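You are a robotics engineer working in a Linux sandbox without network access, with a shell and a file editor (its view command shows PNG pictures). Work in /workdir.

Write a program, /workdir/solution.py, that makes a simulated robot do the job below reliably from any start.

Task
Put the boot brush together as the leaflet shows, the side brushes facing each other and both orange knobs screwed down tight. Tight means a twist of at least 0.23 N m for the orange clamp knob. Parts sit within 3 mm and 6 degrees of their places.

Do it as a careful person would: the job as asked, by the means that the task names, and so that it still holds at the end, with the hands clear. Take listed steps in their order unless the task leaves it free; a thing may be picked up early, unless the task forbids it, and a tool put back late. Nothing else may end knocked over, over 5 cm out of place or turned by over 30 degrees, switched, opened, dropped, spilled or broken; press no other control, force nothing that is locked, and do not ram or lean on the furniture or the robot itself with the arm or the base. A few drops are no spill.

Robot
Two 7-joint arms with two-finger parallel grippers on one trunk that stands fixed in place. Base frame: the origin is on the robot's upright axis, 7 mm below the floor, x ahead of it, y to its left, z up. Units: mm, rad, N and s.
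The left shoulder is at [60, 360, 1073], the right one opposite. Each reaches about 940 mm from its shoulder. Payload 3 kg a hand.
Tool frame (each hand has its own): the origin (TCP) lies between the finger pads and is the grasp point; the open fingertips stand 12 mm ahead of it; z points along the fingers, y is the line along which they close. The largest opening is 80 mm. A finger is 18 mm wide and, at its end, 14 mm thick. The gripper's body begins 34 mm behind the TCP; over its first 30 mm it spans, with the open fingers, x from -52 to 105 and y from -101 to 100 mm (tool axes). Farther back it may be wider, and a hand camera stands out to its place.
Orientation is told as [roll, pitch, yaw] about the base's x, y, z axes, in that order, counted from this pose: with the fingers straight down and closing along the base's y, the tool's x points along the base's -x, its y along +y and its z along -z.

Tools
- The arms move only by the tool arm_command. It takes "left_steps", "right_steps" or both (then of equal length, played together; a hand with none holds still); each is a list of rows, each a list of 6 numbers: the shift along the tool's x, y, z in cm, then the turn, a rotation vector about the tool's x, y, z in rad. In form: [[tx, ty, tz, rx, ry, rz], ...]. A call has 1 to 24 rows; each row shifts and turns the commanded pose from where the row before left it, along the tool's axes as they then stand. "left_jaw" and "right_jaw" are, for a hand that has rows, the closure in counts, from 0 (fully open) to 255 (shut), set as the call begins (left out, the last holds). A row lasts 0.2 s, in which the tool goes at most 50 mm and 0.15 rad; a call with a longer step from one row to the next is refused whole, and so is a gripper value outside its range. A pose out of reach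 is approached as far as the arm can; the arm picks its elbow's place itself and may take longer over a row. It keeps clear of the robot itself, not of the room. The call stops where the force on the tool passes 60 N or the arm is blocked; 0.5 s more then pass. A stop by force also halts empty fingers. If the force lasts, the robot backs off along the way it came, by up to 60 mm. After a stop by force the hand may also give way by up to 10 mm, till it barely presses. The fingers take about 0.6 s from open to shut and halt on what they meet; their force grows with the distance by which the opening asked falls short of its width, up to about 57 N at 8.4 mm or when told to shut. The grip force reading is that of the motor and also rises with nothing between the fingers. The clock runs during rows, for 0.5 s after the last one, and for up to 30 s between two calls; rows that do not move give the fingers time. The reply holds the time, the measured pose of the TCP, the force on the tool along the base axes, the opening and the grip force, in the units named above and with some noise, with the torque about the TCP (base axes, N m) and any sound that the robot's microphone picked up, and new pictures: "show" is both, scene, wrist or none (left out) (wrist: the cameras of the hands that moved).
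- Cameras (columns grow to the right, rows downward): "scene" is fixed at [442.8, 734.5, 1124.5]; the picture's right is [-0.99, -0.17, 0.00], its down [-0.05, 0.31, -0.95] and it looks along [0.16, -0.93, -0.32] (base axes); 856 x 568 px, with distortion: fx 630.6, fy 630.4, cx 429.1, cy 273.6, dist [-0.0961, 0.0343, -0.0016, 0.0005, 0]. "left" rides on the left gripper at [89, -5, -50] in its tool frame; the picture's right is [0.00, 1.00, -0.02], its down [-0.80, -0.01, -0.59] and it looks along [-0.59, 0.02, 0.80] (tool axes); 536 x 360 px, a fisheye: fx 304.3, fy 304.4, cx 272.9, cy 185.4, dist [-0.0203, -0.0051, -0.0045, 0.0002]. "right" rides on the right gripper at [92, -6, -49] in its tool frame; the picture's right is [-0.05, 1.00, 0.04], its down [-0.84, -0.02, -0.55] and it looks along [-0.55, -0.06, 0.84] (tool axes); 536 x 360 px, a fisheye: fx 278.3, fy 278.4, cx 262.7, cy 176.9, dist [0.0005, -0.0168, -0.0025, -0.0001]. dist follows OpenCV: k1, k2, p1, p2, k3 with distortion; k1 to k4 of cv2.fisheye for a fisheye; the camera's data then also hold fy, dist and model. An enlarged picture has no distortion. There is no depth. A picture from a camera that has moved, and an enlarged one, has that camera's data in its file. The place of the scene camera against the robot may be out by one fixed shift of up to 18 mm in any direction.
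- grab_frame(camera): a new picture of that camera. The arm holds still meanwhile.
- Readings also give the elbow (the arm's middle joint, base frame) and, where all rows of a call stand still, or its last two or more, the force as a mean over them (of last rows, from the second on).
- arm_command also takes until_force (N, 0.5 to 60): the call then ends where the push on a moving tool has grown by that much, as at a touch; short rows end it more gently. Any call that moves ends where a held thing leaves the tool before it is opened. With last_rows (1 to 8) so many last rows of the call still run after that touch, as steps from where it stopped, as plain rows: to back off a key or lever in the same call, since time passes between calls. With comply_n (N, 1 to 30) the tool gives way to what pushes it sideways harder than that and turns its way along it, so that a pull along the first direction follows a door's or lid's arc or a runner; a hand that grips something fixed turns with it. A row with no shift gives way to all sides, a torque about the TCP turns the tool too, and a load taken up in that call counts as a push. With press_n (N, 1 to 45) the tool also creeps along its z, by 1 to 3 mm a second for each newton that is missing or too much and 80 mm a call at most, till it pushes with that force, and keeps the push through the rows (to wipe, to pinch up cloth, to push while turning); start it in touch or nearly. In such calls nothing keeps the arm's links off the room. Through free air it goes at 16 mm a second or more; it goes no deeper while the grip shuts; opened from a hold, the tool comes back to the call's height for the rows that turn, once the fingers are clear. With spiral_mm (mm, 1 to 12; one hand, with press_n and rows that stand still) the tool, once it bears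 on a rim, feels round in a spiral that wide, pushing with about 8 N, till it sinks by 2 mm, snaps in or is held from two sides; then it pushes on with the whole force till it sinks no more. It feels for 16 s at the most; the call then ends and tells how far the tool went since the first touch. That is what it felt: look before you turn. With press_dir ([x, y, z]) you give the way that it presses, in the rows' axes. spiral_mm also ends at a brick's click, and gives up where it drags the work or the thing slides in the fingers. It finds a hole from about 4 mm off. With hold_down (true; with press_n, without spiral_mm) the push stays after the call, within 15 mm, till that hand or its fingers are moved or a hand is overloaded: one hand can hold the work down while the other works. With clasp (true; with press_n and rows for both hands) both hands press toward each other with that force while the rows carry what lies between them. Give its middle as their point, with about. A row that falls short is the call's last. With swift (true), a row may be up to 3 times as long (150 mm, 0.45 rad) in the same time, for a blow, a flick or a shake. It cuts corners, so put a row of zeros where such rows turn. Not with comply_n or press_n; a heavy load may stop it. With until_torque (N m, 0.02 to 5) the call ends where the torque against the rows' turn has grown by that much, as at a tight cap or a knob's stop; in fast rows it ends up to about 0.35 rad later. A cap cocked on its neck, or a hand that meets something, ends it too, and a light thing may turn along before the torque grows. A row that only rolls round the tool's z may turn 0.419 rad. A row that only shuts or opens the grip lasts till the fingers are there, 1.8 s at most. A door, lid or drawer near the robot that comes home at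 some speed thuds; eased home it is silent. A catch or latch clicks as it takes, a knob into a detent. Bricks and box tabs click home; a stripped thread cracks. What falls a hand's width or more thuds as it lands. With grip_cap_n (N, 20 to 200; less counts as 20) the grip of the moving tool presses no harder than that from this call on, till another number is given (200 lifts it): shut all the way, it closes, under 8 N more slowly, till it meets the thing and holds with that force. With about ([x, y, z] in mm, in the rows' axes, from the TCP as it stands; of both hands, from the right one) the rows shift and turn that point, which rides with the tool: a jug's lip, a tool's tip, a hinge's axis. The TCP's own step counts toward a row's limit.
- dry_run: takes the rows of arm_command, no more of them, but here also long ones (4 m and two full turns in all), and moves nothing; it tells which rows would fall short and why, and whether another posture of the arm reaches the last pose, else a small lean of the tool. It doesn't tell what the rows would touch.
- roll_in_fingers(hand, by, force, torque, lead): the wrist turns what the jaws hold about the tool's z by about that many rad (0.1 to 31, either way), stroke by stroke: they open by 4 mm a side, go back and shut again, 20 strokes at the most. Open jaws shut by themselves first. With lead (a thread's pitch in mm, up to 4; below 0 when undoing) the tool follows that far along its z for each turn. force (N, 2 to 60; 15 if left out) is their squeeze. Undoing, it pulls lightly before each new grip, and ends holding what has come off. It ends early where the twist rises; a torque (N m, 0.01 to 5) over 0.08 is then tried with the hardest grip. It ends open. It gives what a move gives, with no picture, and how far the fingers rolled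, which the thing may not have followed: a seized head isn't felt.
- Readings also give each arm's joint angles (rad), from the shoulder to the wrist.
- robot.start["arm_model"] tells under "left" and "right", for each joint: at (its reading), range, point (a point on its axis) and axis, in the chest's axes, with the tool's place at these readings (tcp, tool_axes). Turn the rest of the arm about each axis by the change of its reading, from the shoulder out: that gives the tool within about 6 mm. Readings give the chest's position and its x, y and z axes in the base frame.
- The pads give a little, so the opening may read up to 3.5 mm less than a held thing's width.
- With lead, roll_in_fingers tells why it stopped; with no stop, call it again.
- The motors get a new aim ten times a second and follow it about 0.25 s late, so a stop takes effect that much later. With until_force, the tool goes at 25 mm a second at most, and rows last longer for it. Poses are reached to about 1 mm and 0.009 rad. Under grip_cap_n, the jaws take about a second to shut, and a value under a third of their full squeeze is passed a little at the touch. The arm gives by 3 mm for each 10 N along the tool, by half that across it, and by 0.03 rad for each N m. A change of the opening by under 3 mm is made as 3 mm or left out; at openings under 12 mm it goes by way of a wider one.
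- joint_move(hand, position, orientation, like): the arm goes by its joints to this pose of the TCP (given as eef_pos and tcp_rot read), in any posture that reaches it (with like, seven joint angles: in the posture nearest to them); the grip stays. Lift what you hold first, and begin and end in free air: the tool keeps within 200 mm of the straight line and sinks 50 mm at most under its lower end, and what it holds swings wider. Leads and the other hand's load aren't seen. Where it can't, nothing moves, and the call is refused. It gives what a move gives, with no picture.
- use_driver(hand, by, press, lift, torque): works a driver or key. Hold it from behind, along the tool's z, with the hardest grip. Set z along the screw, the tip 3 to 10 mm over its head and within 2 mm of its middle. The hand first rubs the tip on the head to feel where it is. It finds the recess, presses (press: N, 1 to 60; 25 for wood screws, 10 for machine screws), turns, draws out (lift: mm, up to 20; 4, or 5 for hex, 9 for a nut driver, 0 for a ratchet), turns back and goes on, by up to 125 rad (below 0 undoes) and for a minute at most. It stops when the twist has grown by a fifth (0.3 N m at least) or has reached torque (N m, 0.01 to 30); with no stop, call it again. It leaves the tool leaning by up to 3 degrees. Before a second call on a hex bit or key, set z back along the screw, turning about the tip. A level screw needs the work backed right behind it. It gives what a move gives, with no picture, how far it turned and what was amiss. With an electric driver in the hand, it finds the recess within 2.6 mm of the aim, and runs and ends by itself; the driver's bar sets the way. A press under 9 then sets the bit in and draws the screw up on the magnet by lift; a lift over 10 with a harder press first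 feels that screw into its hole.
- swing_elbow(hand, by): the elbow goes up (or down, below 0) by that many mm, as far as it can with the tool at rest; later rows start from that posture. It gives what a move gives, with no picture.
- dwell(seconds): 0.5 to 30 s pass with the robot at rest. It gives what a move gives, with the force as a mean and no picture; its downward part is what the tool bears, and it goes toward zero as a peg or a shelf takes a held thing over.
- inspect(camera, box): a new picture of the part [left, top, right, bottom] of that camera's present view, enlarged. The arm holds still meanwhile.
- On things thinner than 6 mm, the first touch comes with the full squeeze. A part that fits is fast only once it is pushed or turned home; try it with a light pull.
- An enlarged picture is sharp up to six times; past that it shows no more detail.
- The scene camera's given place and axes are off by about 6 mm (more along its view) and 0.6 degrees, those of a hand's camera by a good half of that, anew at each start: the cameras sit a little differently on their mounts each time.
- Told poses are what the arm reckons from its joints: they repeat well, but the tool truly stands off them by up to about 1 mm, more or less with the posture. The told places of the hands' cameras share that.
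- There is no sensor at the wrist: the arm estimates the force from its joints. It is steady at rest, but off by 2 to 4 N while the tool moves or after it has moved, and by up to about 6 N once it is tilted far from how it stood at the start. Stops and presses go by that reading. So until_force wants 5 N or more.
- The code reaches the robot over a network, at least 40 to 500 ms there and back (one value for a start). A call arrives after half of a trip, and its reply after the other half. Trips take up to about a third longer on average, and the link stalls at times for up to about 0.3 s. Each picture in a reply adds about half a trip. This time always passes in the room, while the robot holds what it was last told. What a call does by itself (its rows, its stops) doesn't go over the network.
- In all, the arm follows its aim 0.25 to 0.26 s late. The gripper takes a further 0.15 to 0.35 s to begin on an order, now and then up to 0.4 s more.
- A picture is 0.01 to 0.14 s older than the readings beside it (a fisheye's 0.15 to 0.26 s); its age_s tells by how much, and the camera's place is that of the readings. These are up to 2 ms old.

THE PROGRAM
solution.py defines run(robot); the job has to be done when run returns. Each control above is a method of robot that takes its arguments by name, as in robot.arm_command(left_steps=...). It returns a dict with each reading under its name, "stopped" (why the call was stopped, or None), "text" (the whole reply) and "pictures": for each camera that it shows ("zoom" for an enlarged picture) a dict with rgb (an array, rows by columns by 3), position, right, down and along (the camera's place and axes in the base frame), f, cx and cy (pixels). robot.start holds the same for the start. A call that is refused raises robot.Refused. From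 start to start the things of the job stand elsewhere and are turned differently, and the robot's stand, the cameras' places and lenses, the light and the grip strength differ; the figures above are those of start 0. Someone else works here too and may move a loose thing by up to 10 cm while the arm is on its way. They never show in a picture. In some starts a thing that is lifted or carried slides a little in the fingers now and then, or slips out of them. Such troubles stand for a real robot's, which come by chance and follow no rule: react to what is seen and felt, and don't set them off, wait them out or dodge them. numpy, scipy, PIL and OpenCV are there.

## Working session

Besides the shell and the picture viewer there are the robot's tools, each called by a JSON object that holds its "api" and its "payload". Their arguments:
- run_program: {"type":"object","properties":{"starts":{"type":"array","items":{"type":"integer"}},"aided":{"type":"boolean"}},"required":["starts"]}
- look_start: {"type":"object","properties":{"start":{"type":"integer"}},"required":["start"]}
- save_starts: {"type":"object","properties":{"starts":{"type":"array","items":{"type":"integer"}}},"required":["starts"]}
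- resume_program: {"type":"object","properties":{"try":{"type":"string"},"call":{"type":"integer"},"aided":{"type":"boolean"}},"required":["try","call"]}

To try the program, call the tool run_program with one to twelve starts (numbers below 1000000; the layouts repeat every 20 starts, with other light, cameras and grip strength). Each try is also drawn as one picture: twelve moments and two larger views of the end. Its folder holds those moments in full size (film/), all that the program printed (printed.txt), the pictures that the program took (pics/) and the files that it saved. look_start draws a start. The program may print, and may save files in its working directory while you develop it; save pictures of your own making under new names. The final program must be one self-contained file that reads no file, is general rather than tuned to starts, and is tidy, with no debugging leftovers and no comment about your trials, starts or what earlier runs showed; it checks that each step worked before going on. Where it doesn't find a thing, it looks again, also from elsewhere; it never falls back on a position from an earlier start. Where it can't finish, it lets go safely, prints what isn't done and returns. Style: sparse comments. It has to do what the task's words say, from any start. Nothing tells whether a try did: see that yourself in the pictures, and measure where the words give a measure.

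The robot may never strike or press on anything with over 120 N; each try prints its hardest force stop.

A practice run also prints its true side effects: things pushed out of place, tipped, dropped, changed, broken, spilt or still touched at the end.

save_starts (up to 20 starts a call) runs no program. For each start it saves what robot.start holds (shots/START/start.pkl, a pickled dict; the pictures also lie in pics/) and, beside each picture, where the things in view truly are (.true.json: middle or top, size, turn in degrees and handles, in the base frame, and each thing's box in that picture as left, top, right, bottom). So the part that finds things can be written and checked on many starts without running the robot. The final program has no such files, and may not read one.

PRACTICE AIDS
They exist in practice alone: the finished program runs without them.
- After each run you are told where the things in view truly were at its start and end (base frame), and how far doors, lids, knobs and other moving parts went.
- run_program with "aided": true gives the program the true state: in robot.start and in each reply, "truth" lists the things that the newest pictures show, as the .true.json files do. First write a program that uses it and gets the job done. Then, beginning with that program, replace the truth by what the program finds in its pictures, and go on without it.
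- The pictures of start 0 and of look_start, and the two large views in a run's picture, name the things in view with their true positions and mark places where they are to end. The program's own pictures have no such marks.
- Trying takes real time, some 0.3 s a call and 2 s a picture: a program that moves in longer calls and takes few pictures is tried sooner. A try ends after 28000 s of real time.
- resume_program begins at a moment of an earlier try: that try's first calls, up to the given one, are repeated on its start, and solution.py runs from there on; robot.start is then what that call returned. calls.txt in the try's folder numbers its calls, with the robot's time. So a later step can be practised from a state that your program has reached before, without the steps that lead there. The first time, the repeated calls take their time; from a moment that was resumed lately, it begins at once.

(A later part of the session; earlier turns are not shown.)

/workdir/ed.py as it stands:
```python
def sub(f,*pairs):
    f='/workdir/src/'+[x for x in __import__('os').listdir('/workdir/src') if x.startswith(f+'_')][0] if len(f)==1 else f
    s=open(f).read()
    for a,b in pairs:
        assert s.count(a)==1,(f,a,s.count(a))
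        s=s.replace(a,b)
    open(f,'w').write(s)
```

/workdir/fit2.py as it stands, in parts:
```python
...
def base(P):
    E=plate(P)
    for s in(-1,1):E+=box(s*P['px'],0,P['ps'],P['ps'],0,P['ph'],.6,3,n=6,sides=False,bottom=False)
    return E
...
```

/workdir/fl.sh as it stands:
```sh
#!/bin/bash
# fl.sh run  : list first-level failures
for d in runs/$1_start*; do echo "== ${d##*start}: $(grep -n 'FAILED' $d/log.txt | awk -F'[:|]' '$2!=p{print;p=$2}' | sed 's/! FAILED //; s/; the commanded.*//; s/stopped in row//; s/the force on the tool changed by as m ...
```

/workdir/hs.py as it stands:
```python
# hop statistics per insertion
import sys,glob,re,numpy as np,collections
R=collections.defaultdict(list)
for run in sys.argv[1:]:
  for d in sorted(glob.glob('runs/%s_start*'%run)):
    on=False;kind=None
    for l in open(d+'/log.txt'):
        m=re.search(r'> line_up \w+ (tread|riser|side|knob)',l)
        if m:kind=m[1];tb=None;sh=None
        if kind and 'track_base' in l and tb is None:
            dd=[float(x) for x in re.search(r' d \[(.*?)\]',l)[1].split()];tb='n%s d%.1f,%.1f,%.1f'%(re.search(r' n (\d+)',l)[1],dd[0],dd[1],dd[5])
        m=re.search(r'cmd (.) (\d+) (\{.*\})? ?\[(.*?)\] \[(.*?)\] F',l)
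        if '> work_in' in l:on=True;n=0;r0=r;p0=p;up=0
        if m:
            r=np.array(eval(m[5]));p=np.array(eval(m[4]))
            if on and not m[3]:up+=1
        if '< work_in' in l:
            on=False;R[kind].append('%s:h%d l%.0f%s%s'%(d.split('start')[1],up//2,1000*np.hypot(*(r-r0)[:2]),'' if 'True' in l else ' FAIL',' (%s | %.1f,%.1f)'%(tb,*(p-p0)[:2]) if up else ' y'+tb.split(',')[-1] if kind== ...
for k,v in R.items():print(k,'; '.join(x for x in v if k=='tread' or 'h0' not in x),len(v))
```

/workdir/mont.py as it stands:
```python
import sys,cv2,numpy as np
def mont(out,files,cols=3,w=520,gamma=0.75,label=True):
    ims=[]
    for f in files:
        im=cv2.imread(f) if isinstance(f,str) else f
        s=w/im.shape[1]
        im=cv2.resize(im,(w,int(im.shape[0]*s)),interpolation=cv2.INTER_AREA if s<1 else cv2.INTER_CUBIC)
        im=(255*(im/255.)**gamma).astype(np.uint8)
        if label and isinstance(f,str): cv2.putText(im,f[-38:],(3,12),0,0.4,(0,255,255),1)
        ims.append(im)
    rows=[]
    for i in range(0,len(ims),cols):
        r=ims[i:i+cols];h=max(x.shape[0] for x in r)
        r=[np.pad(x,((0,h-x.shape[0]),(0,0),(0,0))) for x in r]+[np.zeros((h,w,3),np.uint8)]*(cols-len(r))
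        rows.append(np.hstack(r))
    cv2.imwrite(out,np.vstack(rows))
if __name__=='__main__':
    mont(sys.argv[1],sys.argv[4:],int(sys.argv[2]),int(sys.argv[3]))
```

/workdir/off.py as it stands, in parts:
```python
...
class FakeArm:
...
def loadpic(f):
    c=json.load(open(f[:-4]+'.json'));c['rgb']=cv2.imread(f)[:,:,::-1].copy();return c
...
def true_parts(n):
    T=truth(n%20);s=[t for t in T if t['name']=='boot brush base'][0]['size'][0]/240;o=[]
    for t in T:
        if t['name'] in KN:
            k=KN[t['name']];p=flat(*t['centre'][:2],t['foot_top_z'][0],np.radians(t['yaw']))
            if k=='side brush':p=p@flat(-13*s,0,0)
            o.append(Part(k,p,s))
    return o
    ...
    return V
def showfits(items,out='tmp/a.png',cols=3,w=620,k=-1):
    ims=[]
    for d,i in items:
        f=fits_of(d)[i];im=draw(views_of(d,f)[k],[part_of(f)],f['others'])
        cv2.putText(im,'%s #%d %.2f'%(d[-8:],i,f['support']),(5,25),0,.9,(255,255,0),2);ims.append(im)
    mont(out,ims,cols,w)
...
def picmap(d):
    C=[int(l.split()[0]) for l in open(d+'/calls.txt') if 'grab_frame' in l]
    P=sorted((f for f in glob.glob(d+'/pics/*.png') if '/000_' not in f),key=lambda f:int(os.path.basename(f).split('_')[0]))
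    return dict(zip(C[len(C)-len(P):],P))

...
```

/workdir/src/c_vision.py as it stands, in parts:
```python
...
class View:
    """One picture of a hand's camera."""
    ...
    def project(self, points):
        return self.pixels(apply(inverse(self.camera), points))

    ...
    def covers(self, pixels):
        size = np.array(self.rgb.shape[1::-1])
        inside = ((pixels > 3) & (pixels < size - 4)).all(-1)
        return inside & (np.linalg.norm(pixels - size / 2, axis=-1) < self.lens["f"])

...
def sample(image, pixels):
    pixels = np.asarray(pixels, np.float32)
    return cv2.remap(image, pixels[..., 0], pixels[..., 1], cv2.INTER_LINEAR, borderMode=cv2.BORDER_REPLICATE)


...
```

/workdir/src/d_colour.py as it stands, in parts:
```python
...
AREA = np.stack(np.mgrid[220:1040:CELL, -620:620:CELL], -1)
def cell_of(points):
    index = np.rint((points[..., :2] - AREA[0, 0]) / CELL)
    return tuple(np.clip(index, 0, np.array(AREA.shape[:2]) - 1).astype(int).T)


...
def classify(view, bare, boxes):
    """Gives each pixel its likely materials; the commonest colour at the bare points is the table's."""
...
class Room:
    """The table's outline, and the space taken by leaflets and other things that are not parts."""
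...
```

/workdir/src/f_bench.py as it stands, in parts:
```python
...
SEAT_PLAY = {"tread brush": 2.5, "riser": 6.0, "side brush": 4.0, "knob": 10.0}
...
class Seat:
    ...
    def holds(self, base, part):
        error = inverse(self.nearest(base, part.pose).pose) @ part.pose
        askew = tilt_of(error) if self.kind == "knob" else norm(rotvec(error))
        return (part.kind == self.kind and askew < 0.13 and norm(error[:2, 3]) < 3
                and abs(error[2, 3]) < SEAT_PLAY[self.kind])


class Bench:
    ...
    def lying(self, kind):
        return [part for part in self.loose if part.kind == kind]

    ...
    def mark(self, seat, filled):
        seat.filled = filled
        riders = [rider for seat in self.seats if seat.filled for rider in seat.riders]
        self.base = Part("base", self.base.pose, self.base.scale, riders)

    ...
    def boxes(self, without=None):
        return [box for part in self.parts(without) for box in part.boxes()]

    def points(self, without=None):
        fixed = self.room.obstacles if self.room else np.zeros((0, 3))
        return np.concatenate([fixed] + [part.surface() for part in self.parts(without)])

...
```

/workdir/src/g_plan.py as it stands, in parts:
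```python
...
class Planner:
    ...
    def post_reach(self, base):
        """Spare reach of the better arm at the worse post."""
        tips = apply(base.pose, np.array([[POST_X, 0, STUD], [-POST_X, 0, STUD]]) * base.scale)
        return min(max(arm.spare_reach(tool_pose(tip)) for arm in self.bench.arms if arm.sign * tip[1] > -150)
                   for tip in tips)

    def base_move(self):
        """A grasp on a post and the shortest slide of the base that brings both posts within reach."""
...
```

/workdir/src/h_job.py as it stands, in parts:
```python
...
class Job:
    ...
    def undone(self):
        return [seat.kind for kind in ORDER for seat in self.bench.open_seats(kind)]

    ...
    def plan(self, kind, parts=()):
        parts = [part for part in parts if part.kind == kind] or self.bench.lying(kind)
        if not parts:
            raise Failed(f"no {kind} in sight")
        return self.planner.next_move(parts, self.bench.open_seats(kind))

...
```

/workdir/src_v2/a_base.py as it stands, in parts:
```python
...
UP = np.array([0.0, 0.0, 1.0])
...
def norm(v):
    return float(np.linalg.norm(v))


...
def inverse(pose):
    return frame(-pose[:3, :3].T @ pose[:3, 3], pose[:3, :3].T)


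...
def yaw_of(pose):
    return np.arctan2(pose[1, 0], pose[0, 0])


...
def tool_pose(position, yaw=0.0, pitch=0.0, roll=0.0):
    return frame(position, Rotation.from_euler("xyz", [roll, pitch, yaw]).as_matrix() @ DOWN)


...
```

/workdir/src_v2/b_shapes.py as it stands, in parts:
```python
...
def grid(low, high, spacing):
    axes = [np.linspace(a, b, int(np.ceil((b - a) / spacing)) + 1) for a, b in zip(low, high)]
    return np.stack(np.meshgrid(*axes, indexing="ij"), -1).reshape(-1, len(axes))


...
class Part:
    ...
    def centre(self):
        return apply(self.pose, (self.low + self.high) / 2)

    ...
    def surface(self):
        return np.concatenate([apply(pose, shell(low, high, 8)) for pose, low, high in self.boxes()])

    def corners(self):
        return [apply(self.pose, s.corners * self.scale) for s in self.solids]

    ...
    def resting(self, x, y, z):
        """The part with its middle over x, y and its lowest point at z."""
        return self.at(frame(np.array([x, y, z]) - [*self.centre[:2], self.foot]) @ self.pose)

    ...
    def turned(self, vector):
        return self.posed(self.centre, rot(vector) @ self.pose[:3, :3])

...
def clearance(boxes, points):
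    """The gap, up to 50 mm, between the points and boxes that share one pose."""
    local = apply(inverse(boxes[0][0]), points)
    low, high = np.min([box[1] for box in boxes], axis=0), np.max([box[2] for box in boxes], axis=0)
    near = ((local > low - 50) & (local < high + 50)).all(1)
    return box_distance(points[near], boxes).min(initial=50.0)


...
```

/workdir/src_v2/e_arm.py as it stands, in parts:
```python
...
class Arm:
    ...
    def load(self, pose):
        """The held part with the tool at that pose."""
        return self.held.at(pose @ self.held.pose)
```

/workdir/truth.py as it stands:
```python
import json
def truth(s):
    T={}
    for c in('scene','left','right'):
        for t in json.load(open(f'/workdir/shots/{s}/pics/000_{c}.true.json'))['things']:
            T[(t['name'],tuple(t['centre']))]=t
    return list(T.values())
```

{"api": "run_program", "payload": {"starts": [312,313,315,316,317,318,319,320], "aided": true}}

```text
start 312: the program ran to its end; ended at 983 s after 532 calls; force stops 0; side effects: none; picture: runs/044_start312/film.png
truly, at the start (base frame, mm): boot brush base middle [672.0, 97.0, 788.0], turned -68.0 degrees; flat tread brush middle [635.0, 387.0, 761.0], turned -46.0 degrees; black riser middle [812.0, 139.0, 762.0], turned -2.0 degrees; dark side brush middle [492.0, 337.0, 757.0], turned 178.0 degrees; flat tread brush middle [640.0, -98.0, 761.0], turned -57.0 degrees; black riser middle [789.0, -186.0, 762.0], turned -135.0 degrees; dark side brush middle [484.0, -127.0, 757.0], turned -140.0 degrees; orange clamp knob middle [666.0, 259.0, 750.0], turned -45.0 degrees; orange clamp knob middle [748.0, -90.0, 750.0], turned 95.0 degrees; silver stud middle [555.0, 494.0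, 764.0], turned -70.0 degrees
truly, at the end (base frame, mm): boot brush base middle [671.0, 97.0, 788.0], turned -67.0 degrees; flat tread brush middle [700.0, 109.0, 772.0], turned -67.0 degrees; black riser middle [637.0, 178.0, 773.0], turned -70.0 degrees; dark side brush middle [641.0, 167.0, 808.0], turned -68.0 degrees; flat tread brush middle [642.0, 85.0, 772.0], turned -67.0 degrees; black riser middle [705.0, 16.0, 773.0], turned -67.0 degrees; dark side brush middle [700.0, 27.0, 808.0], turned 113.0 degrees; orange clamp knob middle [637.0, 178.0, 831.0], turned 160.0 degrees; orange clamp knob middle [706.0, 16.0, 831.0], turned -152.0 degrees; silver stud middle [555.0, 494.0, 764.0], turned -70.0 degrees; red heel stud middle [539.0, 537.0, 767.0], turned -70.0 degrees; silver stud middle [524.0, 579.0, 764.0], turned -70.0 degrees; long stud block middle [532.0, 558.0, 751.0], turned -70.0 degrees; silver stud middle [509.0, 621.0, 764.0], turned -70.0 degrees
truly, parts that move: light switch rocker turns from -7 (shut) to 7 (open) degrees: 7 at the start, 7 to 7 on the way, 7 at the end
1 the tread brush slipped out of the fingers

start 313: the program ran to its end; ended at 818 s after 367 calls; force stops 0; side effects: none; picture: runs/044_start313/film.png
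truly, at the start (base frame, mm): boot brush base middle [691.0, 9.0, 796.0], turned -124.0 degrees; flat tread brush middle [762.0, 230.0, 767.0], turned 179.0 degrees; black riser middle [561.0, 299.0, 768.0], turned -65.0 degrees; dark side brush middle [513.0, 127.0, 763.0], turned 76.0 degrees; flat tread brush middle [512.0, -70.0, 767.0], turned -44.0 degrees; black riser middle [539.0, -218.0, 768.0], turned -62.0 degrees; dark side brush middle [725.0, -226.0, 763.0], turned 7.0 degrees; orange clamp knob middle [632.0, 242.0, 756.0], turned -98.0 degrees; orange clamp knob middle [448.0, -180.0, 756.0], turned 150.0 degrees; silver stud middle [523.0, 422.0, 770.0], turned -148.0 degrees; red heel stud middle [561.0, 446.0, 772.0], turned -148.0 degrees; silver stud middle [599.0, 470.0, 770.0], turned -148.0 degrees; long stud block middle [580.0, 458.0, 756.0], turned -148.0 degrees; silver stud middle [637.0, 494.0, 770.0], turned -148.0 degrees
truly, at the end (base frame, mm): boot brush base middle [693.0, 10.0, 796.0], turned -125.0 degrees; flat tread brush middle [667.0, 30.0, 779.0], turned -125.0 degrees; black riser middle [746.0, 86.0, 780.0], turned -125.0 degrees; dark side brush middle [740.0, 76.0, 817.0], turned -125.0 degrees; flat tread brush middle [719.0, -9.0, 779.0], turned 55.0 degrees; black riser middle [639.0, -65.0, 780.0], turned -125.0 degrees; dark side brush middle [647.0, -55.0, 817.0], turned 55.0 degrees; orange clamp knob middle [747.0, 86.0, 841.0], turned 93.0 degrees; orange clamp knob middle [639.0, -66.0, 841.0], turned 3.0 degrees; silver stud middle [523.0, 422.0, 770.0], turned -148.0 degrees; red heel stud middle [561.0, 446.0, 772.0], turned -148.0 degrees; silver stud middle [599.0, 470.0, 770.0], turned -148.0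 degrees; long stud block middle [580.0, 458.0, 756.0], turned -148.0 degrees; silver stud middle [637.0, 494.0, 770.0], turned -148.0 degrees
truly, parts that move: light switch rocker turns from -7 (shut) to 7 (open) degrees: 7 at the start, 7 to 7 on the way, 7 at the end
0

start 315: the program ran to its end; ended at 851 s after 433 calls; force stops 0; side effects: none; picture: runs/044_start315/film.png
truly, at the start (base frame, mm): boot brush base middle [768.0, -138.0, 791.0], turned 100.0 degrees; flat tread brush middle [570.0, 12.0, 762.0], turned -87.0 degrees; black riser middle [861.0, 49.0, 764.0], turned 0.0 degrees; dark side brush middle [721.0, 60.0, 758.0], turned -147.0 degrees; flat tread brush middle [565.0, -190.0, 762.0], turned 2.0 degrees; black riser middle [487.0, -309.0, 764.0], turned -96.0 degrees; dark side brush middle [761.0, -355.0, 758.0], turned 150.0 degrees; orange clamp knob middle [623.0, 131.0, 751.0], turned 147.0 degrees; orange clamp knob middle [502.0, -386.0, 751.0], turned -163.0 degrees; silver stud middle [588.0, 205.0, 765.0], turned -129.0 degrees; red heel stud middle [616.0, 239.0, 767.0], turned -129.0 degrees; long stud block middle [630.0, 257.0, 751.0], turned -129.0 degrees; silver stud middle [645.0, 274.0, 765.0], turned -129.0 degrees; silver stud middle [673.0, 309.0, 765.0], turned -129.0 degrees
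truly, at the end (base frame, mm): boot brush base middle [768.0, -137.0, 791.0], turned 100.0 degrees; flat tread brush middle [800.0, -132.0, 774.0], turned -80.0 degrees; black riser middle [783.0, -229.0, 775.0], turned 100.0 degrees; dark side brush middle [782.0, -217.0, 812.0], turned 100.0 degrees; flat tread brush middle [735.0, -143.0, 774.0], turned 100.0 degrees; black riser middle [751.0, -45.0, 775.0], turned 100.0 degrees; dark side brush middle [753.0, -58.0, 812.0], turned -80.0 degrees; orange clamp knob middle [784.0, -230.0, 837.0], turned 85.0 degrees; orange clamp knob middle [751.0, -45.0, 837.0], turned 174.0 degrees; silver stud middle [645.0, 274.0, 765.0], turned -129.0 degrees; silver stud middle [673.0, 309.0, 765.0], turned -129.0 degrees; red heel stud middle [616.0, 239.0, 767.0], turned -129.0 degrees; short stud block middle [674.0, 497.0, 751.0], turned -86.0 degrees; long stud block middle [630.0, 257.0, 751.0], turned -129.0 degrees; silver stud middle [588.0, 205.0, 765.0], turned -129.0 degrees
1 the riser is not where it was

start 316: the program ran to its end; ended at 1064 s after 447 calls; force stops 0; side effects: none; picture: runs/044_start316/film.png
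truly, at the start (base frame, mm): boot brush base middle [675.0, -22.0, 784.0], turned 97.0 degrees; flat tread brush middle [767.0, 217.0, 757.0], turned 15.0 degrees; black riser middle [504.0, 39.0, 758.0], turned -151.0 degrees; dark side brush middle [576.0, 181.0, 753.0], turned -119.0 degrees; flat tread brush middle [717.0, -222.0, 757.0], turned 47.0 degrees; black riser middle [542.0, -255.0, 758.0], turned -104.0 degrees; dark side brush middle [491.0, -169.0, 753.0], turned -2.0 degrees; orange clamp knob middle [558.0, 287.0, 746.0], turned -116.0 degrees; orange clamp knob middle [823.0, -122.0, 746.0], turned -57.0 degrees; silver stud middle [474.0, 376.0, 760.0], turned -134.0 degrees; red heel stud middle [506.0, 408.0, 763.0], turned -134.0 degrees; silver stud middle [537.0, 440.0, 760.0], turned -134.0 degrees; long stud block middle [522.0, 424.0, 747.0], turned -134.0 degrees
truly, at the end (base frame, mm): boot brush base middle [675.0, -22.0, 784.0], turned 98.0 degrees; flat tread brush middle [644.0, -26.0, 768.0], turned -82.0 degrees; black riser middle [686.0, -110.0, 769.0], turned -82.0 degrees; dark side brush middle [664.0, 54.0, 804.0], turned -83.0 degrees; flat tread brush middle [705.0, -18.0, 768.0], turned 98.0 degrees; black riser middle [663.0, 66.0, 769.0], turned -83.0 degrees; dark side brush middle [685.0, -98.0, 804.0], turned 98.0 degrees; orange clamp knob middle [663.0, 66.0, 827.0], turned -87.0 degrees; orange clamp knob middle [686.0, -110.0, 827.0], turned -35.0 degrees; red heel stud middle [506.0, 408.0, 763.0], turned -134.0 degrees; silver stud middle [474.0, 376.0, 760.0], turned -134.0 degrees; silver stud middle [537.0, 440.0, 760.0], turned -134.0 degrees; silver stud middle [569.0, 472.0, 760.0], turned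 -134.0 degrees; long stud block middle [522.0, 424.0, 747.0], turned -134.0 degrees; short stud block middle [579.0, 694.0, 760.0], turned -106.0 degrees
0

start 317: the program ran to its end; ended at 832 s after 438 calls; force stops 0; side effects: none; picture: runs/044_start317/film.png
truly, at the start (base frame, mm): boot brush base middle [614.0, -79.0, 790.0], turned -69.0 degrees; flat tread brush middle [614.0, 187.0, 762.0], turned -59.0 degrees; black riser middle [798.0, 47.0, 763.0], turned -104.0 degrees; dark side brush middle [745.0, -237.0, 758.0], turned 136.0 degrees; flat tread brush middle [744.0, 172.0, 762.0], turned 14.0 degrees; black riser middle [652.0, -281.0, 763.0], turned -129.0 degrees; dark side brush middle [847.0, -211.0, 758.0], turned -171.0 degrees; orange clamp knob middle [494.0, -118.0, 751.0], turned 68.0 degrees; orange clamp knob middle [561.0, -265.0, 751.0], turned -100.0 degrees; silver stud middle [566.0, 340.0, 766.0], turned -68.0 degrees; red heel stud middle [549.0, 382.0, 768.0], turned -68.0 degrees; long stud block middle [541.0, 403.0, 752.0], turned -68.0 degrees; silver stud middle [532.0, 424.0, 766.0], turned -68.0 degrees
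truly, at the end (base frame, mm): boot brush base middle [614.0, -79.0, 790.0], turned -69.0 degrees; flat tread brush middle [642.0, -69.0, 773.0], turned -69.0 degrees; black riser middle [645.0, -162.0, 775.0], turned -70.0 degrees; dark side brush middle [587.0, -7.0, 810.0], turned -69.0 degrees; flat tread brush middle [584.0, -90.0, 773.0], turned -69.0 degrees; black riser middle [583.0, 4.0, 775.0], turned -70.0 degrees; dark side brush middle [641.0, -151.0, 810.0], turned 110.0 degrees; orange clamp knob middle [645.0, -163.0, 833.0], turned 167.0 degrees; orange clamp knob middle [582.0, 4.0, 833.0], turned -52.0 degrees; red heel stud middle [549.0, 382.0, 768.0], turned -68.0 degrees; silver stud middle [566.0, 340.0, 766.0], turned -68.0 degrees; long stud block middle [541.0, 403.0, 752.0], turned -68.0 degrees
1 the tread brush does not sit right

start 318: the program ran to its end; ended at 906 s after 429 calls; force stops 0; side effects: none; picture: runs/044_start318/film.png
truly, at the start (base frame, mm): boot brush base middle [672.0, -2.0, 778.0], turned -170.0 degrees; flat tread brush middle [509.0, 89.0, 750.0], turned -104.0 degrees; black riser middle [609.0, 121.0, 751.0], turned -101.0 degrees; dark side brush middle [745.0, 147.0, 746.0], turned 72.0 degrees; flat tread brush middle [446.0, -64.0, 750.0], turned -101.0 degrees; black riser middle [611.0, -250.0, 751.0], turned -23.0 degrees; dark side brush middle [662.0, -154.0, 746.0], turned 88.0 degrees; orange clamp knob middle [512.0, 200.0, 739.0], turned -147.0 degrees; orange clamp knob middle [542.0, -174.0, 739.0], turned 173.0 degrees; silver stud middle [555.0, 397.0, 753.0], turned -94.0 degrees; red heel stud middle [558.0, 441.0, 755.0], turned -94.0 degrees
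truly, at the end (base frame, mm): boot brush base middle [675.0, -3.0, 778.0], turned -173.0 degrees; flat tread brush middle [679.0, -35.0, 761.0], turned -173.0 degrees; black riser middle [765.0, 8.0, 763.0], turned -173.0 degrees; dark side brush middle [597.0, -14.0, 799.0], turned 8.0 degrees; flat tread brush middle [671.0, 28.0, 761.0], turned -172.0 degrees; black riser middle [585.0, -15.0, 763.0], turned -173.0 degrees; dark side brush middle [753.0, 7.0, 799.0], turned -172.0 degrees; orange clamp knob middle [765.0, 8.0, 822.0], turned 176.0 degrees; orange clamp knob middle [585.0, -15.0, 822.0], turned -49.0 degrees; red heel stud middle [558.0, 441.0, 755.0], turned -94.0 degrees; silver stud middle [555.0, 397.0, 753.0], turned -94.0 degrees; silver stud middle [560.0, 486.0, 753.0], turned -94.0 degrees; long stud block middle [559.0, 464.0, 740.0], turned -94.0 degrees; silver stud middle [563.0, 531.0, 753.0], turned -94.0 degrees; short stud block middle [559.0, 682.0, 740.0], turned -95.0 degrees
0

start 319: the program ran to its end; ended at 1020 s after 442 calls; force stops 0; side effects: none; picture: runs/044_start319/film.png
truly, at the start (base frame, mm): boot brush base middle [588.0, 92.0, 782.0], turned -95.0 degrees; flat tread brush middle [412.0, 167.0, 753.0], turned -43.0 degrees; black riser middle [414.0, 288.0, 754.0], turned 17.0 degrees; dark side brush middle [602.0, -120.0, 749.0], turned -7.0 degrees; flat tread brush middle [634.0, 317.0, 753.0], turned 173.0 degrees; black riser middle [385.0, -107.0, 754.0], turned -27.0 degrees; dark side brush middle [421.0, 27.0, 749.0], turned -30.0 degrees; orange clamp knob middle [506.0, 300.0, 741.0], turned 36.0 degrees; orange clamp knob middle [459.0, -139.0, 741.0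], turned -15.0 degrees; silver stud middle [459.0, 406.0, 755.0], turned -93.0 degrees; red heel stud middle [461.0, 451.0, 758.0], turned -93.0 degrees; silver stud middle [463.0, 495.0, 755.0], turned -93.0 degrees; long stud block middle [462.0, 473.0, 742.0], turned -93.0 degrees; silver stud middle [466.0, 540.0, 755.0], turned -93.0 degrees; boot brush leaflet middle [843.0, 37.0, 876.0], turned -89.0 degrees
truly, at the end (base frame, mm): boot brush base middle [589.0, 90.0, 782.0], turned -95.0 degrees; flat tread brush middle [622.0, 86.0, 765.0], turned -95.0 degrees; black riser middle [598.0, 183.0, 766.0], turned -96.0 degrees; dark side brush middle [581.0, 9.0, 803.0], turned 85.0 degrees; flat tread brush middle [557.0, 93.0, 765.0], turned 85.0 degrees; black riser middle [580.0, -3.0, 766.0], turned 85.0 degrees; dark side brush middle [597.0, 171.0, 803.0], turned -96.0 degrees; orange clamp knob middle [581.0, -4.0, 827.0], turned -135.0 degrees; orange clamp knob middle [598.0, 183.0, 827.0], turned 96.0 degrees; red heel stud middle [461.0, 451.0, 758.0], turned -93.0 degrees; silver stud middle [459.0, 406.0, 755.0], turned -93.0 degrees; silver stud middle [463.0, 495.0, 755.0], turned -93.0 degrees; long stud block middle [462.0, 473.0, 742.0], turned -93.0 degrees; silver stud middle [466.0, 540.0, 755.0], turned -93.0 degrees
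truly, parts that move: light switch rocker turns from -7 (shut) to 7 (open) degrees: 7 at the start, 7 to 7 on the way, 7 at the end
2 the riser is not where it was; the side brush slipped out of the fingers

start 320: the program ran to its end; ended at 826 s after 427 calls; force stops 0; side effects: none; picture: runs/044_start320/film.png
truly, at the start (base frame, mm): boot brush base middle [710.0, 14.0, 794.0], turned -10.0 degrees; flat tread brush middle [418.0, -134.0, 766.0], turned 88.0 degrees; black riser middle [611.0, -141.0, 768.0], turned -179.0 degrees; dark side brush middle [492.0, 99.0, 762.0], turned 97.0 degrees; flat tread brush middle [483.0, -203.0, 766.0], turned 76.0 degrees; black riser middle [747.0, -145.0, 768.0], turned -32.0 degrees; dark side brush middle [692.0, -247.0, 762.0], turned -1.0 degrees; orange clamp knob middle [497.0, 247.0, 755.0], turned -52.0 degrees; orange clamp knob middle [481.0, -33.0, 755.0], turned -58.0 degrees; silver stud middle [587.0, 364.0, 769.0], turned -84.0 degrees; red heel stud middle [583.0, 408.0, 772.0], turned -84.0 degrees; long stud block middle [580.0, 431.0, 756.0], turned -84.0 degrees; silver stud middle [578.0, 453.0, 769.0], turned -84.0 degrees; silver stud middle [573.0, 498.0, 769.0], turned -84.0 degrees
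truly, at the end (base frame, mm): boot brush base middle [677.0, -2.0, 794.0], turned -6.0 degrees; flat tread brush middle [680.0, 29.0, 778.0], turned -6.0 degrees; black riser middle [767.0, -10.0, 779.0], turned 174.0 degrees; dark side brush middle [755.0, -9.0, 815.0], turned 174.0 degrees; flat tread brush middle [674.0, -32.0, 778.0], turned 174.0 degrees; black riser middle [587.0, 7.0, 779.0], turned -5.0 degrees; dark side brush middle [600.0, 6.0, 815.0], turned -6.0 degrees; orange clamp knob middle [587.0, 7.0, 838.0], turned -81.0 degrees; orange clamp knob middle [767.0, -11.0, 838.0], turned 55.0 degrees; red heel stud middle [583.0, 408.0, 772.0], turned -84.0 degrees; silver stud middle [578.0, 453.0, 769.0], turned -84.0 degrees; silver stud middle [587.0, 364.0, 769.0], turned -84.0 degrees; long stud block middle [580.0, 431.0, 756.0], turned -84.0 degrees
1 the riser is not where it was
```

```bash
cd /workdir; ./fl.sh 044; python3 kn.py 044 | cut -c1-200; python3 hs.py 044 | cut -c1-200; grep -n "sits tread" runs/044_start317/log.txt | cut -c1-160; cat kn.py
```

```text
== 312: 205:120|206 lower the tread brush slipped out of the fingers;
== 313: 
== 315: 187:93|182 approach the riser is not where it was;
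== 316: 
== 317: 133:64|125 check_seat the tread brush does not sit right;
== 318: 
== 319: 183:91|214 approach the riser is not where it was;336:173|410 line_up the side brush slipped out of the fingers;
== 320: 277:147|277 approach the riser is not where it was;
312 z0 844.6 tot 36.9 S36.7 left-0.7[ 2/0.00 82/0.38 99/0.43 7/0.29 ]T
312 z0 844.3 tot 36.9 S36.6 left-0.7[ 0/0.13 90/0.39 91/0.52 98/0.53 9/0.19 ]T
313 z0 853.5 tot 31.6 S31.4 left-0.3[ 1/0.16 82/0.46 98/0.60 11/-0.22 ]T
313 z0 853.4 tot 31.6 S30.4 left-0.4[ 0/0.08 99/0.09 100/0.07 104/0.09 94/0.01 0/-0.03 ]F S31.3 left-0.6[ 1/0.33 93/0.54 89/0.61 96/0.83 14/-0.25 ]T
315 z0 854.1 tot 45.8 S45.6 left-0.1[ 0/-0.21 85/0.45 98/0.41 98/0.65 10/0.16 ]T
315 z0 853.4 tot 45.8 S45.7 left-0.0[ 0/0.10 87/0.55 91/0.51 10/-0.02 ]T
316 z0 841.0 tot 38.6 S38.3 left-0.9[ 2/-0.10 83/0.30 100/0.58 93/0.20 15/-0.25 ]T
316 z0 841.5 tot 38.5 S24.3 left1.8[ -2/0.42 103/0.36 94/0.34 103/0.34 101/0.28 0/0.24 ]F S36.0 left-0.5[ 0/0.28 102/0.12 99/0.31 100/0.23 97/0.16 0/0.14 ]F S38.2 left-1.0[ 1/0.07 88/0.47 97/0.62 91/0
317 z0 847.0 tot 39.0 S38.7 left-0.5[ 1/-0.12 92/0.44 91/0.51 99/0.79 10/0.52 ]T
317 z0 847.0 tot 39.1 S38.9 left-0.6[ -1/0.13 81/0.58 96/0.71 12/0.35 ]T
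318 z0 836.4 tot 45.0 S44.8 left-0.3[ -2/0.18 84/0.41 96/0.57 7/0.42 ]T
318 z0 836.8 tot 45.0 S43.4 left-0.4[ 0/-0.13 103/-0.08 96/-0.11 105/-0.08 97/-0.06 0/-0.05 ]F S44.7 left-0.6[ 3/-0.07 83/0.34 101/0.46 94/0.52 7/0.08 ]T
319 z0 841.8 tot 37.6 left-0.0[ 0/0.46 89/0.22 94/0.86 93/0.98 17/0.39 ]T
319 z0 842.0 tot 37.5 S37.2 left-0.0[ 0/0.27 88/0.24 92/0.27 100/0.81 10/0.72 ]T
320 z0 859.5 tot 32.8 S32.5 left-0.8[ 1/0.02 90/0.54 91/0.48 98/0.74 12/0.44 ]T
320 z0 850.1 tot 32.8 S32.6 left-0.9[ 1/0.17 80/0.67 96/0.74 12/0.58 ]T
131:64|125   fit#67 sits tread brush sup 0.78 n 18 d [-0.3  0.4  0.9  0.   0.  -0.7] [585.2 -89.4 755.7] y110.4 t0.0 ERR [ 0.2 -0.4  1.5] -0.6 tilt 0
132:64|125   fit#68 sits tread brush sup 0.95 n 57 d [-0.1 -0.3  3.1  0.   0.  -0.2] [585.4 -90.1 757.9] y111.0 t0.0 ERR [ 0.4 -1.1  3.7] -0.0 tilt 0
161:88|166   fit#78 sits tread brush sup 1.00 n 24 d [-0.7  0.7  0.9  0.   0.  -0.1] [584.6 -89.3 755.8] y111.1 t0.0 ERR [-0.4 -0.3  1.6] 0.1 tilt 0
162:88|166   fit#79 sits tread brush sup 1.00 n 18 d [-0.7  0.7 -0.5  0.   0.  -0. ] [584.6 -89.3 754.4] y111.1 t0.0 ERR [-0.4 -0.3  0.2] 0.1 tilt 0
207:112|215   fit#87 sits tread brush sup 0.88 n 16 d [-0.7 -1.2  0.3  0.   0.  -0. ] [642.3 -68.7 755.2] y111.1 t0.0 ERR [ 0.3 -0.7  1. ] 0.1 tilt 0
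208:112|215   fit#88 sits tread brush sup 0.92 n 12 d [-0.7 -1.2 -0.1  0.   0.  -0. ] [642.3 -68.7 754.8] y111.1 t0.0 ERR [ 0.3 -0.7  0.6] 0.1 tilt 0
import sys,glob,re,numpy as np
for d in sorted(glob.glob('runs/%s_start*'%sys.argv[1])):
    on=False;prev=None
    for l in open(d+'/log.txt'):
        m=re.search(r'cmd (.) (\d+) (\{.*\})? ?\[(.*?)\] \[(.*?)\] F \[(.*?)\] Tz (\S+)',l)
        if '> run' in l:on=True;tot=0;o=[];z0=z;tt=False
        if m:
            y=float(m[5].split(',')[2]);z=float(m[4].split(',')[2])
            if on and m[3] and 'press_n' in m[3] and 'spiral' not in m[3]:
                dy=(prev-y+.2)%(2*np.pi)-.2;tot+=dy
                if 'torque grew' in l:o.append('S%.1f'%tot)
                if tt:o.append('%d/%.2f'%(round(dy*1000),float(m[7])))
            prev=y
        if 'regrip left' in l:left=l.split()[-1]
        if '> tighten' in l:tt=True;o.append('left'+left+'[')
        if '< tighten' in l:tt=False;o.append(']'+l.split()[-1][0])
        if on and '> release' in l:on=False;print(d.split('start')[1],'z0',z0,'tot %.1f'%tot,*o)Traceback (most recent call last):
  File "/workdir/hs.py", line 18, in <module>
    on=False;R[kind].append('%s:h%d l%.0f%s%s'%(d.split('start')[1],up//2,1000*np.hypot(*(r-r0)[:2]),'' if 'True' in l else ' FAIL',' (%s | %.1f,%.1f)'%(tb,*(p-p0)[:2]) if up else ' y'+tb.split(',')[-1] if kind=='tread' else ''))
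                                                                                                                                                                                         ^^^^^^^^
AttributeError: 'NoneType' object has no attribute 'split'
```

```bash
cd /workdir && python3 - <<'EOF'
from ed import sub
sub('f',('and abs(error[2, 3]) < SEAT_PLAY[self.kind])','and abs(error[2, 3]) < SEAT_PLAY[self.kind] + 2 * self.felt_home)'))
from off import *
ims=[]
for n in range(300,320):
    d=sorted(glob.glob('runs/*_start%d'%n))[-1]
    L=[t for t in truth(n%20) if t['name']=='boot brush leaflet']
    if not L: print('none',n);continue
    c=np.array(L[0]['centre']);yaw=np.radians(L[0]['yaw']);u=np.array([np.cos(yaw),np.sin(yaw),0]);back=np.cross(UP,u);w=UP*np.sin(1.0)+back*np.cos(1.0)
    g=np.mgrid[-150:150:1.3,-210:210:1.3];P=c+g[1][...,None]*u-g[0][...,None]*w
    best=None
    for f in list(picmap(d).values())[:16]:
        v=View(loadpic(f),FakeArm('left'));px=v.project(P.reshape(-1,3));s=v.covers(px).mean()-.001*np.linalg.norm(px-[268,150],axis=1).mean()
        if best is None or s>best[0]:best=s,v,px
    im=np.uint8(np.clip(sample(best[1].rgb,best[2].reshape(*P.shape[:2],2))*1.2,0,255))[:,:,::-1].copy();cv2.putText(im,str(n),(5,20),0,.6,(255,0,0),2);ims.append(im)
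mont('tmp/a.png',ims,5,324)
EOF
```

```text
none 300
none 303
none 304
none 306
none 308
none 309
none 310
none 312
none 313
none 314
none 315
none 316
none 317
```

View /workdir/tmp/a.png

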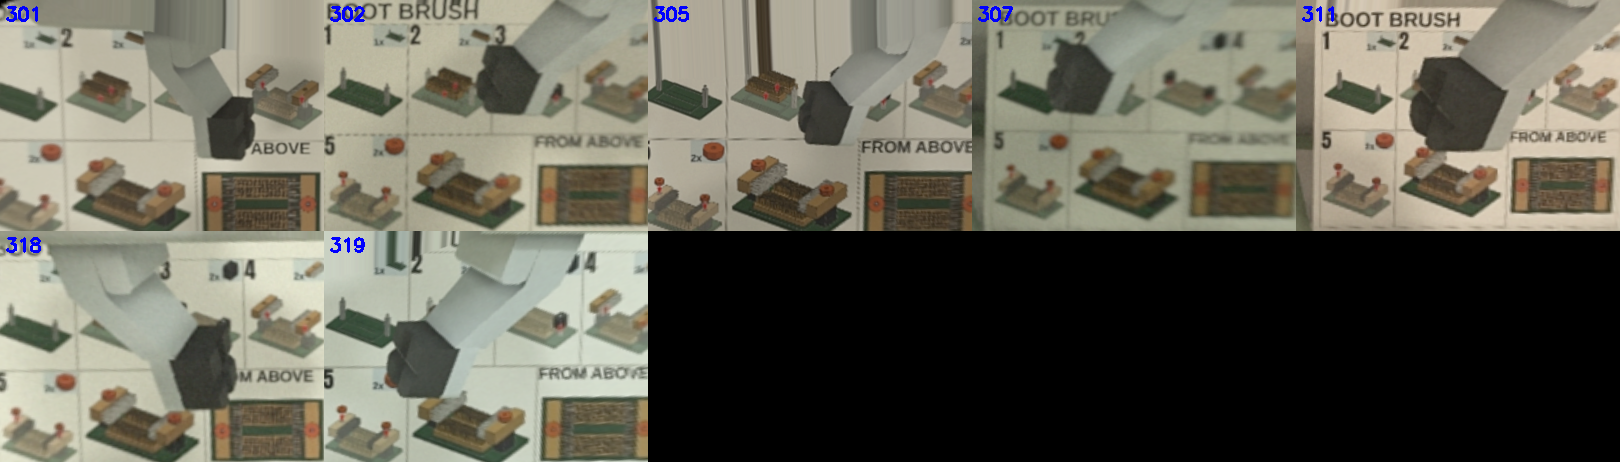

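```bash
cd /workdir && python3 - <<'EOF'
from off import *
ims=[]
for n in (320,303,304,306,308,309,310,312,313,314,315,316,317):
    d=sorted(glob.glob('runs/*_start%d'%n))[-1]
    b=[p for p in true_parts(n) if p.kind=='base'][0]
    c=np.array([max(860,b.centre[0]+240),b.centre[1],876]);u=np.array([0,-1.,0]);w=np.array([np.cos(1.),0,np.sin(1.)])
    g=np.mgrid[-170:110:1.4,-290:290:1.4];P=c+g[1][...,None]*u-g[0][...,None]*w
    best=None
    for f in list(picmap(d).values())[2:10]:
        a=FakeArm('left');v=View(loadpic(f),a);px=v.project(P.reshape(-1,3))
        top=px.reshape(*P.shape[:2],2)[40:120,140:280].reshape(-1,2)
        s=v.covers(top).mean()-2*((top[:,1]>250)&(abs(abs(top[:,0]-268)-150)<45)).mean()+.2*v.covers(px).mean()
        if best is None or s>best[0]:best=s,v,px
    im=np.uint8(np.clip(sample(best[1].rgb,best[2].reshape(*P.shape[:2],2))*1.2,0,255))[:,:,::-1].copy();cv2.putText(im,str(n),(5,20),0,.6,(255,0,0),2);ims.append(im)
mont('tmp/a.png',ims,4,415)
EOF
```

```text
(no output)
```

View /workdir/tmp/a.png

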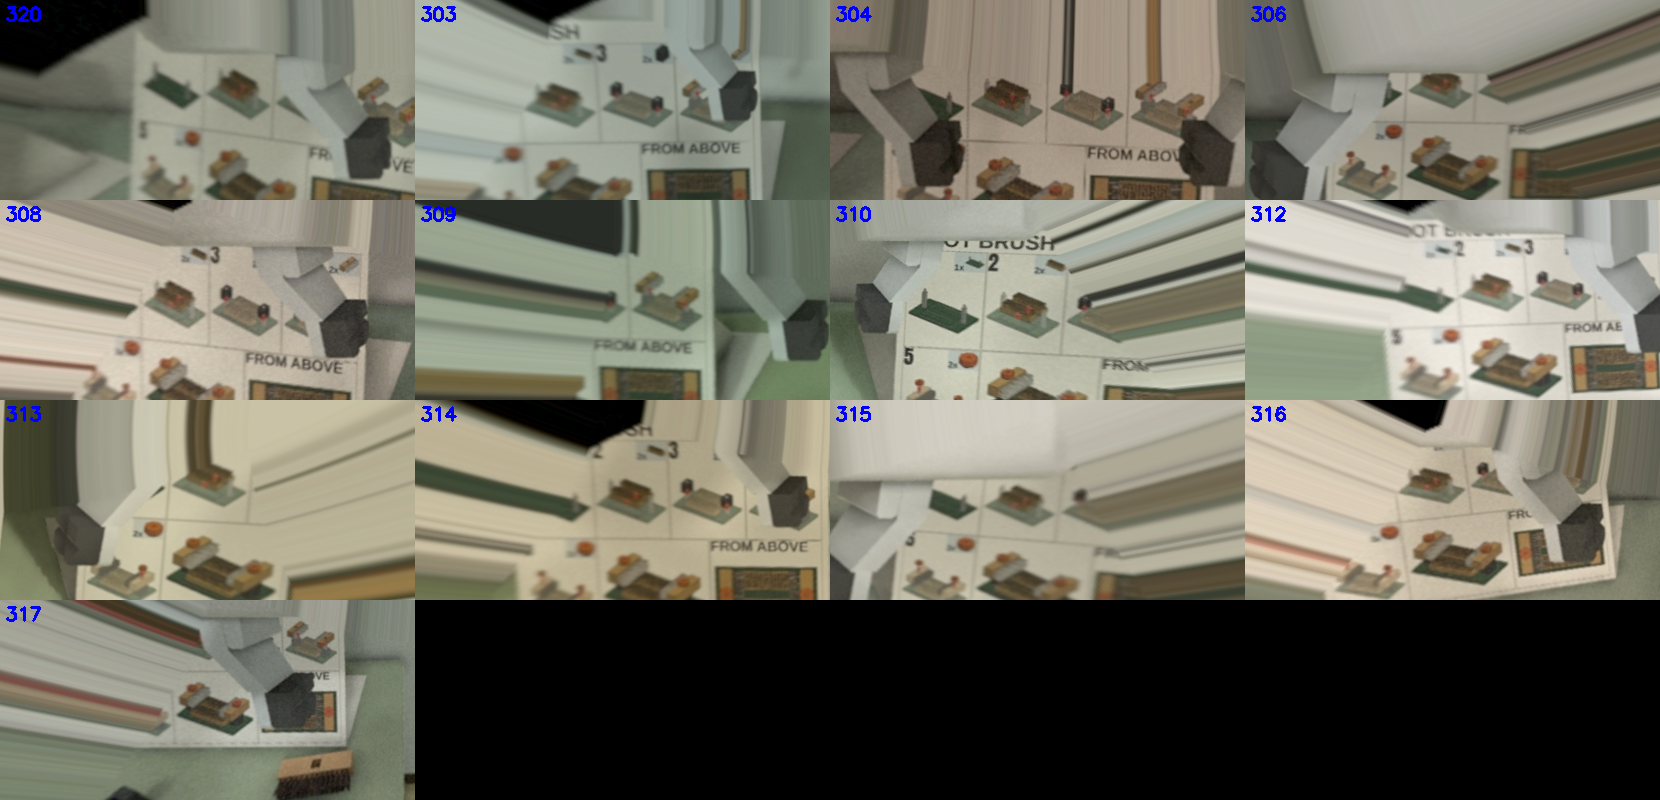

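```bash
cd /workdir; cat > mkrooms.py <<'EOF'
from off import *
import pickle
R={}
for n in range(300,320):
    d=sorted(glob.glob('runs/*_start%d'%n))[-1];P=true_parts(n);table=P[0].pose[2,3];st=pickle.load(open(f'shots/{n%20}/start.pkl','rb'))
    arms={k:FakeArm(k) for k in('left','right')};V=[]
    for f in list(picmap(d).values())[:10]:
        a=arms[f[:-4].split('_')[-1]];v=View(loadpic(f),a)
        if a.mount is None:a.mount=inverse(tool_pose(st[a.side+'_eef_pos'],*st[a.side+'_tcp_rot'][::-1]))@View(st['pictures'][a.side],a).told
        else:classify(v,grid((400,-300,table),(760,300,table),15),());V.append(v)
    r=R[n%20]=Room(V,table,P);b=[p for p in P if p.kind=='base'][0];L=[p for p in P if p is not b]
    gaps=[clearance(p.boxes(),np.concatenate([q.surface() for q in L if q is not p])) for p in L]
    print(n,np.round(b.centre[:2]),'gap %.0f base %.0f obst %.0f'%(min(gaps),min(clearance(p.boxes(),b.surface()) for p in L),min(clearance(p.boxes(),r.obstacles) for p in L)),
      'rel',np.round(np.min([p.centre-b.centre for p in L],0)[:2]),np.round(np.max([p.centre-b.centre for p in L],0)[:2]),'sh %.0f'%max(np.hypot(p.centre[0]-60,abs(p.centre[1])-360) for p in L),'edge',AREA[r.top][:,0].min(),AREA[:,int((b.centre[1]+620)/4),0][r.top[:,int((b.centre[1]+620)/4)]].max())
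pickle.dump({k:vars(r) for k,r in R.items()},open('tmp/rooms.pkl','wb'))
EOF
python3 mkrooms.py
```

```text
300 [710.  14.] gap 25 base 50 obst 50 rel [-292. -261.] [ 37. 233.] sh 720 edge 380.0 864.0
301 [634.  96.] gap 48 base 39 obst 50 rel [-238. -300.] [ 37. 287.] sh 662 edge 276.0 776.0
302 [641.  -8.] gap 17 base 23 obst 35 rel [-254. -195.] [ 38. 310.] sh 639 edge 296.0 776.0
303 [612. -75.] gap 17 base 22 obst 47 rel [-202. -278.] [ 83. 227.] sh 668 edge 300.0 764.0
304 [711. -88.] gap 14 base 22 obst 31 rel [-241. -223.] [ 35. 341.] sh 691 edge 444.0 848.0
305 [576. -19.] gap 33 base 22 obst 40 rel [-174. -189.] [117. 338.] sh 721 edge 276.0 752.0
306 [743. -73.] gap 22 base 27 obst 42 rel [-219. -213.] [ 96. 313.] sh 783 edge 448.0 936.0
307 [676. -72.] gap 18 base 27 obst 18 rel [-257. -199.] [-19. 265.] sh 624 edge 380.0 840.0
308 [655.  -3.] gap 17 base 28 obst 50 rel [-216. -244.] [ 74. 307.] sh 671 edge 348.0 792.0
309 [680.  35.] gap 24 base 30 obst 50 rel [-277. -275.] [ 60. 314.] sh 697 edge 332.0 820.0
310 [607.  10.] gap 19 base 25 obst 35 rel [-242. -179.] [ 57. 314.] sh 636 edge 312.0 752.0
311 [619.  22.] gap 27 base 32 obst 35 rel [-250. -212.] [ 71. 291.] sh 642 edge 316.0 792.0
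312 [672.  97.] gap 45 base 20 obst 29 rel [-188. -283.] [140. 290.] sh 784 edge 400.0 856.0
313 [691.   9.] gap 43 base 33 obst 47 rel [-243. -235.] [ 71. 290.] sh 714 edge 368.0 856.0
314 [571.   5.] gap 17 base 20 obst 40 rel [-177. -233.] [138. 245.] sh 723 edge 308.0 768.0
315 [ 768. -138.] gap 40 base 22 obst 34 rel [-281. -248.] [ 93. 269.] sh 859 edge 440.0 924.0
316 [675. -22.] gap 17 base 34 obst 40 rel [-184. -233.] [148. 309.] sh 799 edge 420.0 884.0
317 [614. -79.] gap 18 base 42 obst 31 rel [-120. -202.] [233. 266.] sh 802 edge 408.0 900.0
318 [672.  -2.] gap 18 base 28 obst 27 rel [-226. -248.] [ 73. 202.] sh 717 edge 360.0 824.0
319 [588.  92.] gap 21 base 31 obst 39 rel [-203. -231.] [ 46. 225.] sh 593 edge 288.0 736.0
```

```bash
cd /workdir && cat > t38.py <<'EOF'
from off import *
import pickle,sys
from multiprocessing import Pool
from t32 import R
ROOMS=pickle.load(open('tmp/rooms.pkl','rb'))
def make(seed):
    rg=np.random.default_rng(seed);n=seed%20;j=Job(R(n));b=j.bench;P=true_parts(n);b.table=P[0].pose[2,3]
    b.room=Room.__new__(Room);vars(b.room).update(ROOMS[n]);inner=ndimage.binary_erosion(b.room.top,iterations=3)
    b0=[p for p in P if p.kind=='base'][0]
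    for p in [b0]+[p for p in P if p is not b0]:
        for _ in range(5000):
            xy=b0.centre[:2]+rg.uniform(-1,1,2)*[25,50] if p is b0 else b.base.centre[:2]+rg.uniform([-290,-300],[200,330])
            q=p.turned(UP*rg.uniform(0,6.3)).resting(*xy,b.table)
            if inner[cell_of(np.concatenate(q.corners()))].all() and clearance(q.boxes(),b.points())>15 and clearance(q.boxes(),b.room.obstacles)>22 and np.hypot(xy[0]-60,abs(xy[1])-360)<860 and (p is b0 or clearance(q.boxes(),b.base.surface())>20 and norm(q.centre-b.base.centre)<385):break
        if p is b0:b.base=q
        else:b.loose.append(q)
    return j
def case(seed):
    j=make(seed);b=j.bench;o=[];t=time.time()
    try:
      for i in range(22):
        if not j.undone():break
        kind=j.undone()[0]
        if kind=='riser' and j.planner.post_reach(b.base)<4:
            m=j.planner.base_move();o.append('BASE%.0f'%norm(m.target.centre-b.base.centre));b.base=m.target;continue
        m=j.plan(kind);g=m.grasp;b.loose.remove(g.part);o.append('%s%s%.0f%s'%(g.part.kind[0],g.arm.side[0].upper(),g.cost,'' if m.seat else '*'))
        if m.seat:b.mark(m.seat,True)
        else:b.loose.append(m.target)
      else:o.append('FAIL loop')
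    except Failed as e:o.append('FAIL %s reach %.0f %s'%(e,j.planner.post_reach(b.base),[np.round(p.centre[:2]).tolist() for p in b.lying(kind)]))
    return '%d base %s y%.0f: %s %.0fs'%(seed,np.round(b.base.centre[:2]),np.degrees(yaw_of(b.base.pose)),' '.join(o),time.time()-t)
if __name__=='__main__':
    S=range(int(sys.argv[1])) if len(sys.argv)==2 else list(map(int,sys.argv[1:]))
    with Pool(2) as p:out=p.map(case,S,1)
    for r in out:
        if 'FAIL' in r or len(sys.argv)>2:print(r[:200])
    print(len(out),sum('FAIL' in r for r in out),sum('BASE' in r for r in out))
EOF
time OMP_NUM_THREADS=1 python3 t38.py 160
```

```text
15 base [ 778. -106.] y-136: tR0 tL34* tR10 FAIL a post is out of reach reach -50 [[862.0, 87.0], [659.0, -390.0]] 1s
33 base [688.  16.] y-156: tR3 tR7 rL2 rL4 sL1 sL3 kL1 kR2* kR8* kR3* kR6* kR3* kR6* kR3* kR6* kR3* kR6* kR3* kR6* kR3* kR6* kR3* FAIL loop 9s
35 base [ 760. -142.] y78: tR0 tR8 rR-0 rR3 sR13 sR2 kR4 FAIL no way to take the knob reach 14 [[857.0, -234.0]] 3s
36 base [659. -32.] y60: tL7 tL4 rL1 rL1 sR2 sR2 kR9 FAIL no way to take the knob reach 80 [[803.0, -19.0]] 4s
86 base [ 749. -105.] y115: tR-0 tR4 rR2 rR2 sL2 sL8* sR7 kR5* kR1 FAIL no way to take the knob reach 49 [[840.0, -28.0]] 6s
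95 base [770. -97.] y-178: tR5 tL9 FAIL a post is out of reach reach -49 [[843.0, 21.0], [582.0, -328.0]] 1s
160 6 10
real	4m43.927s
user	9m21.536s
sys	0m0.525s
```

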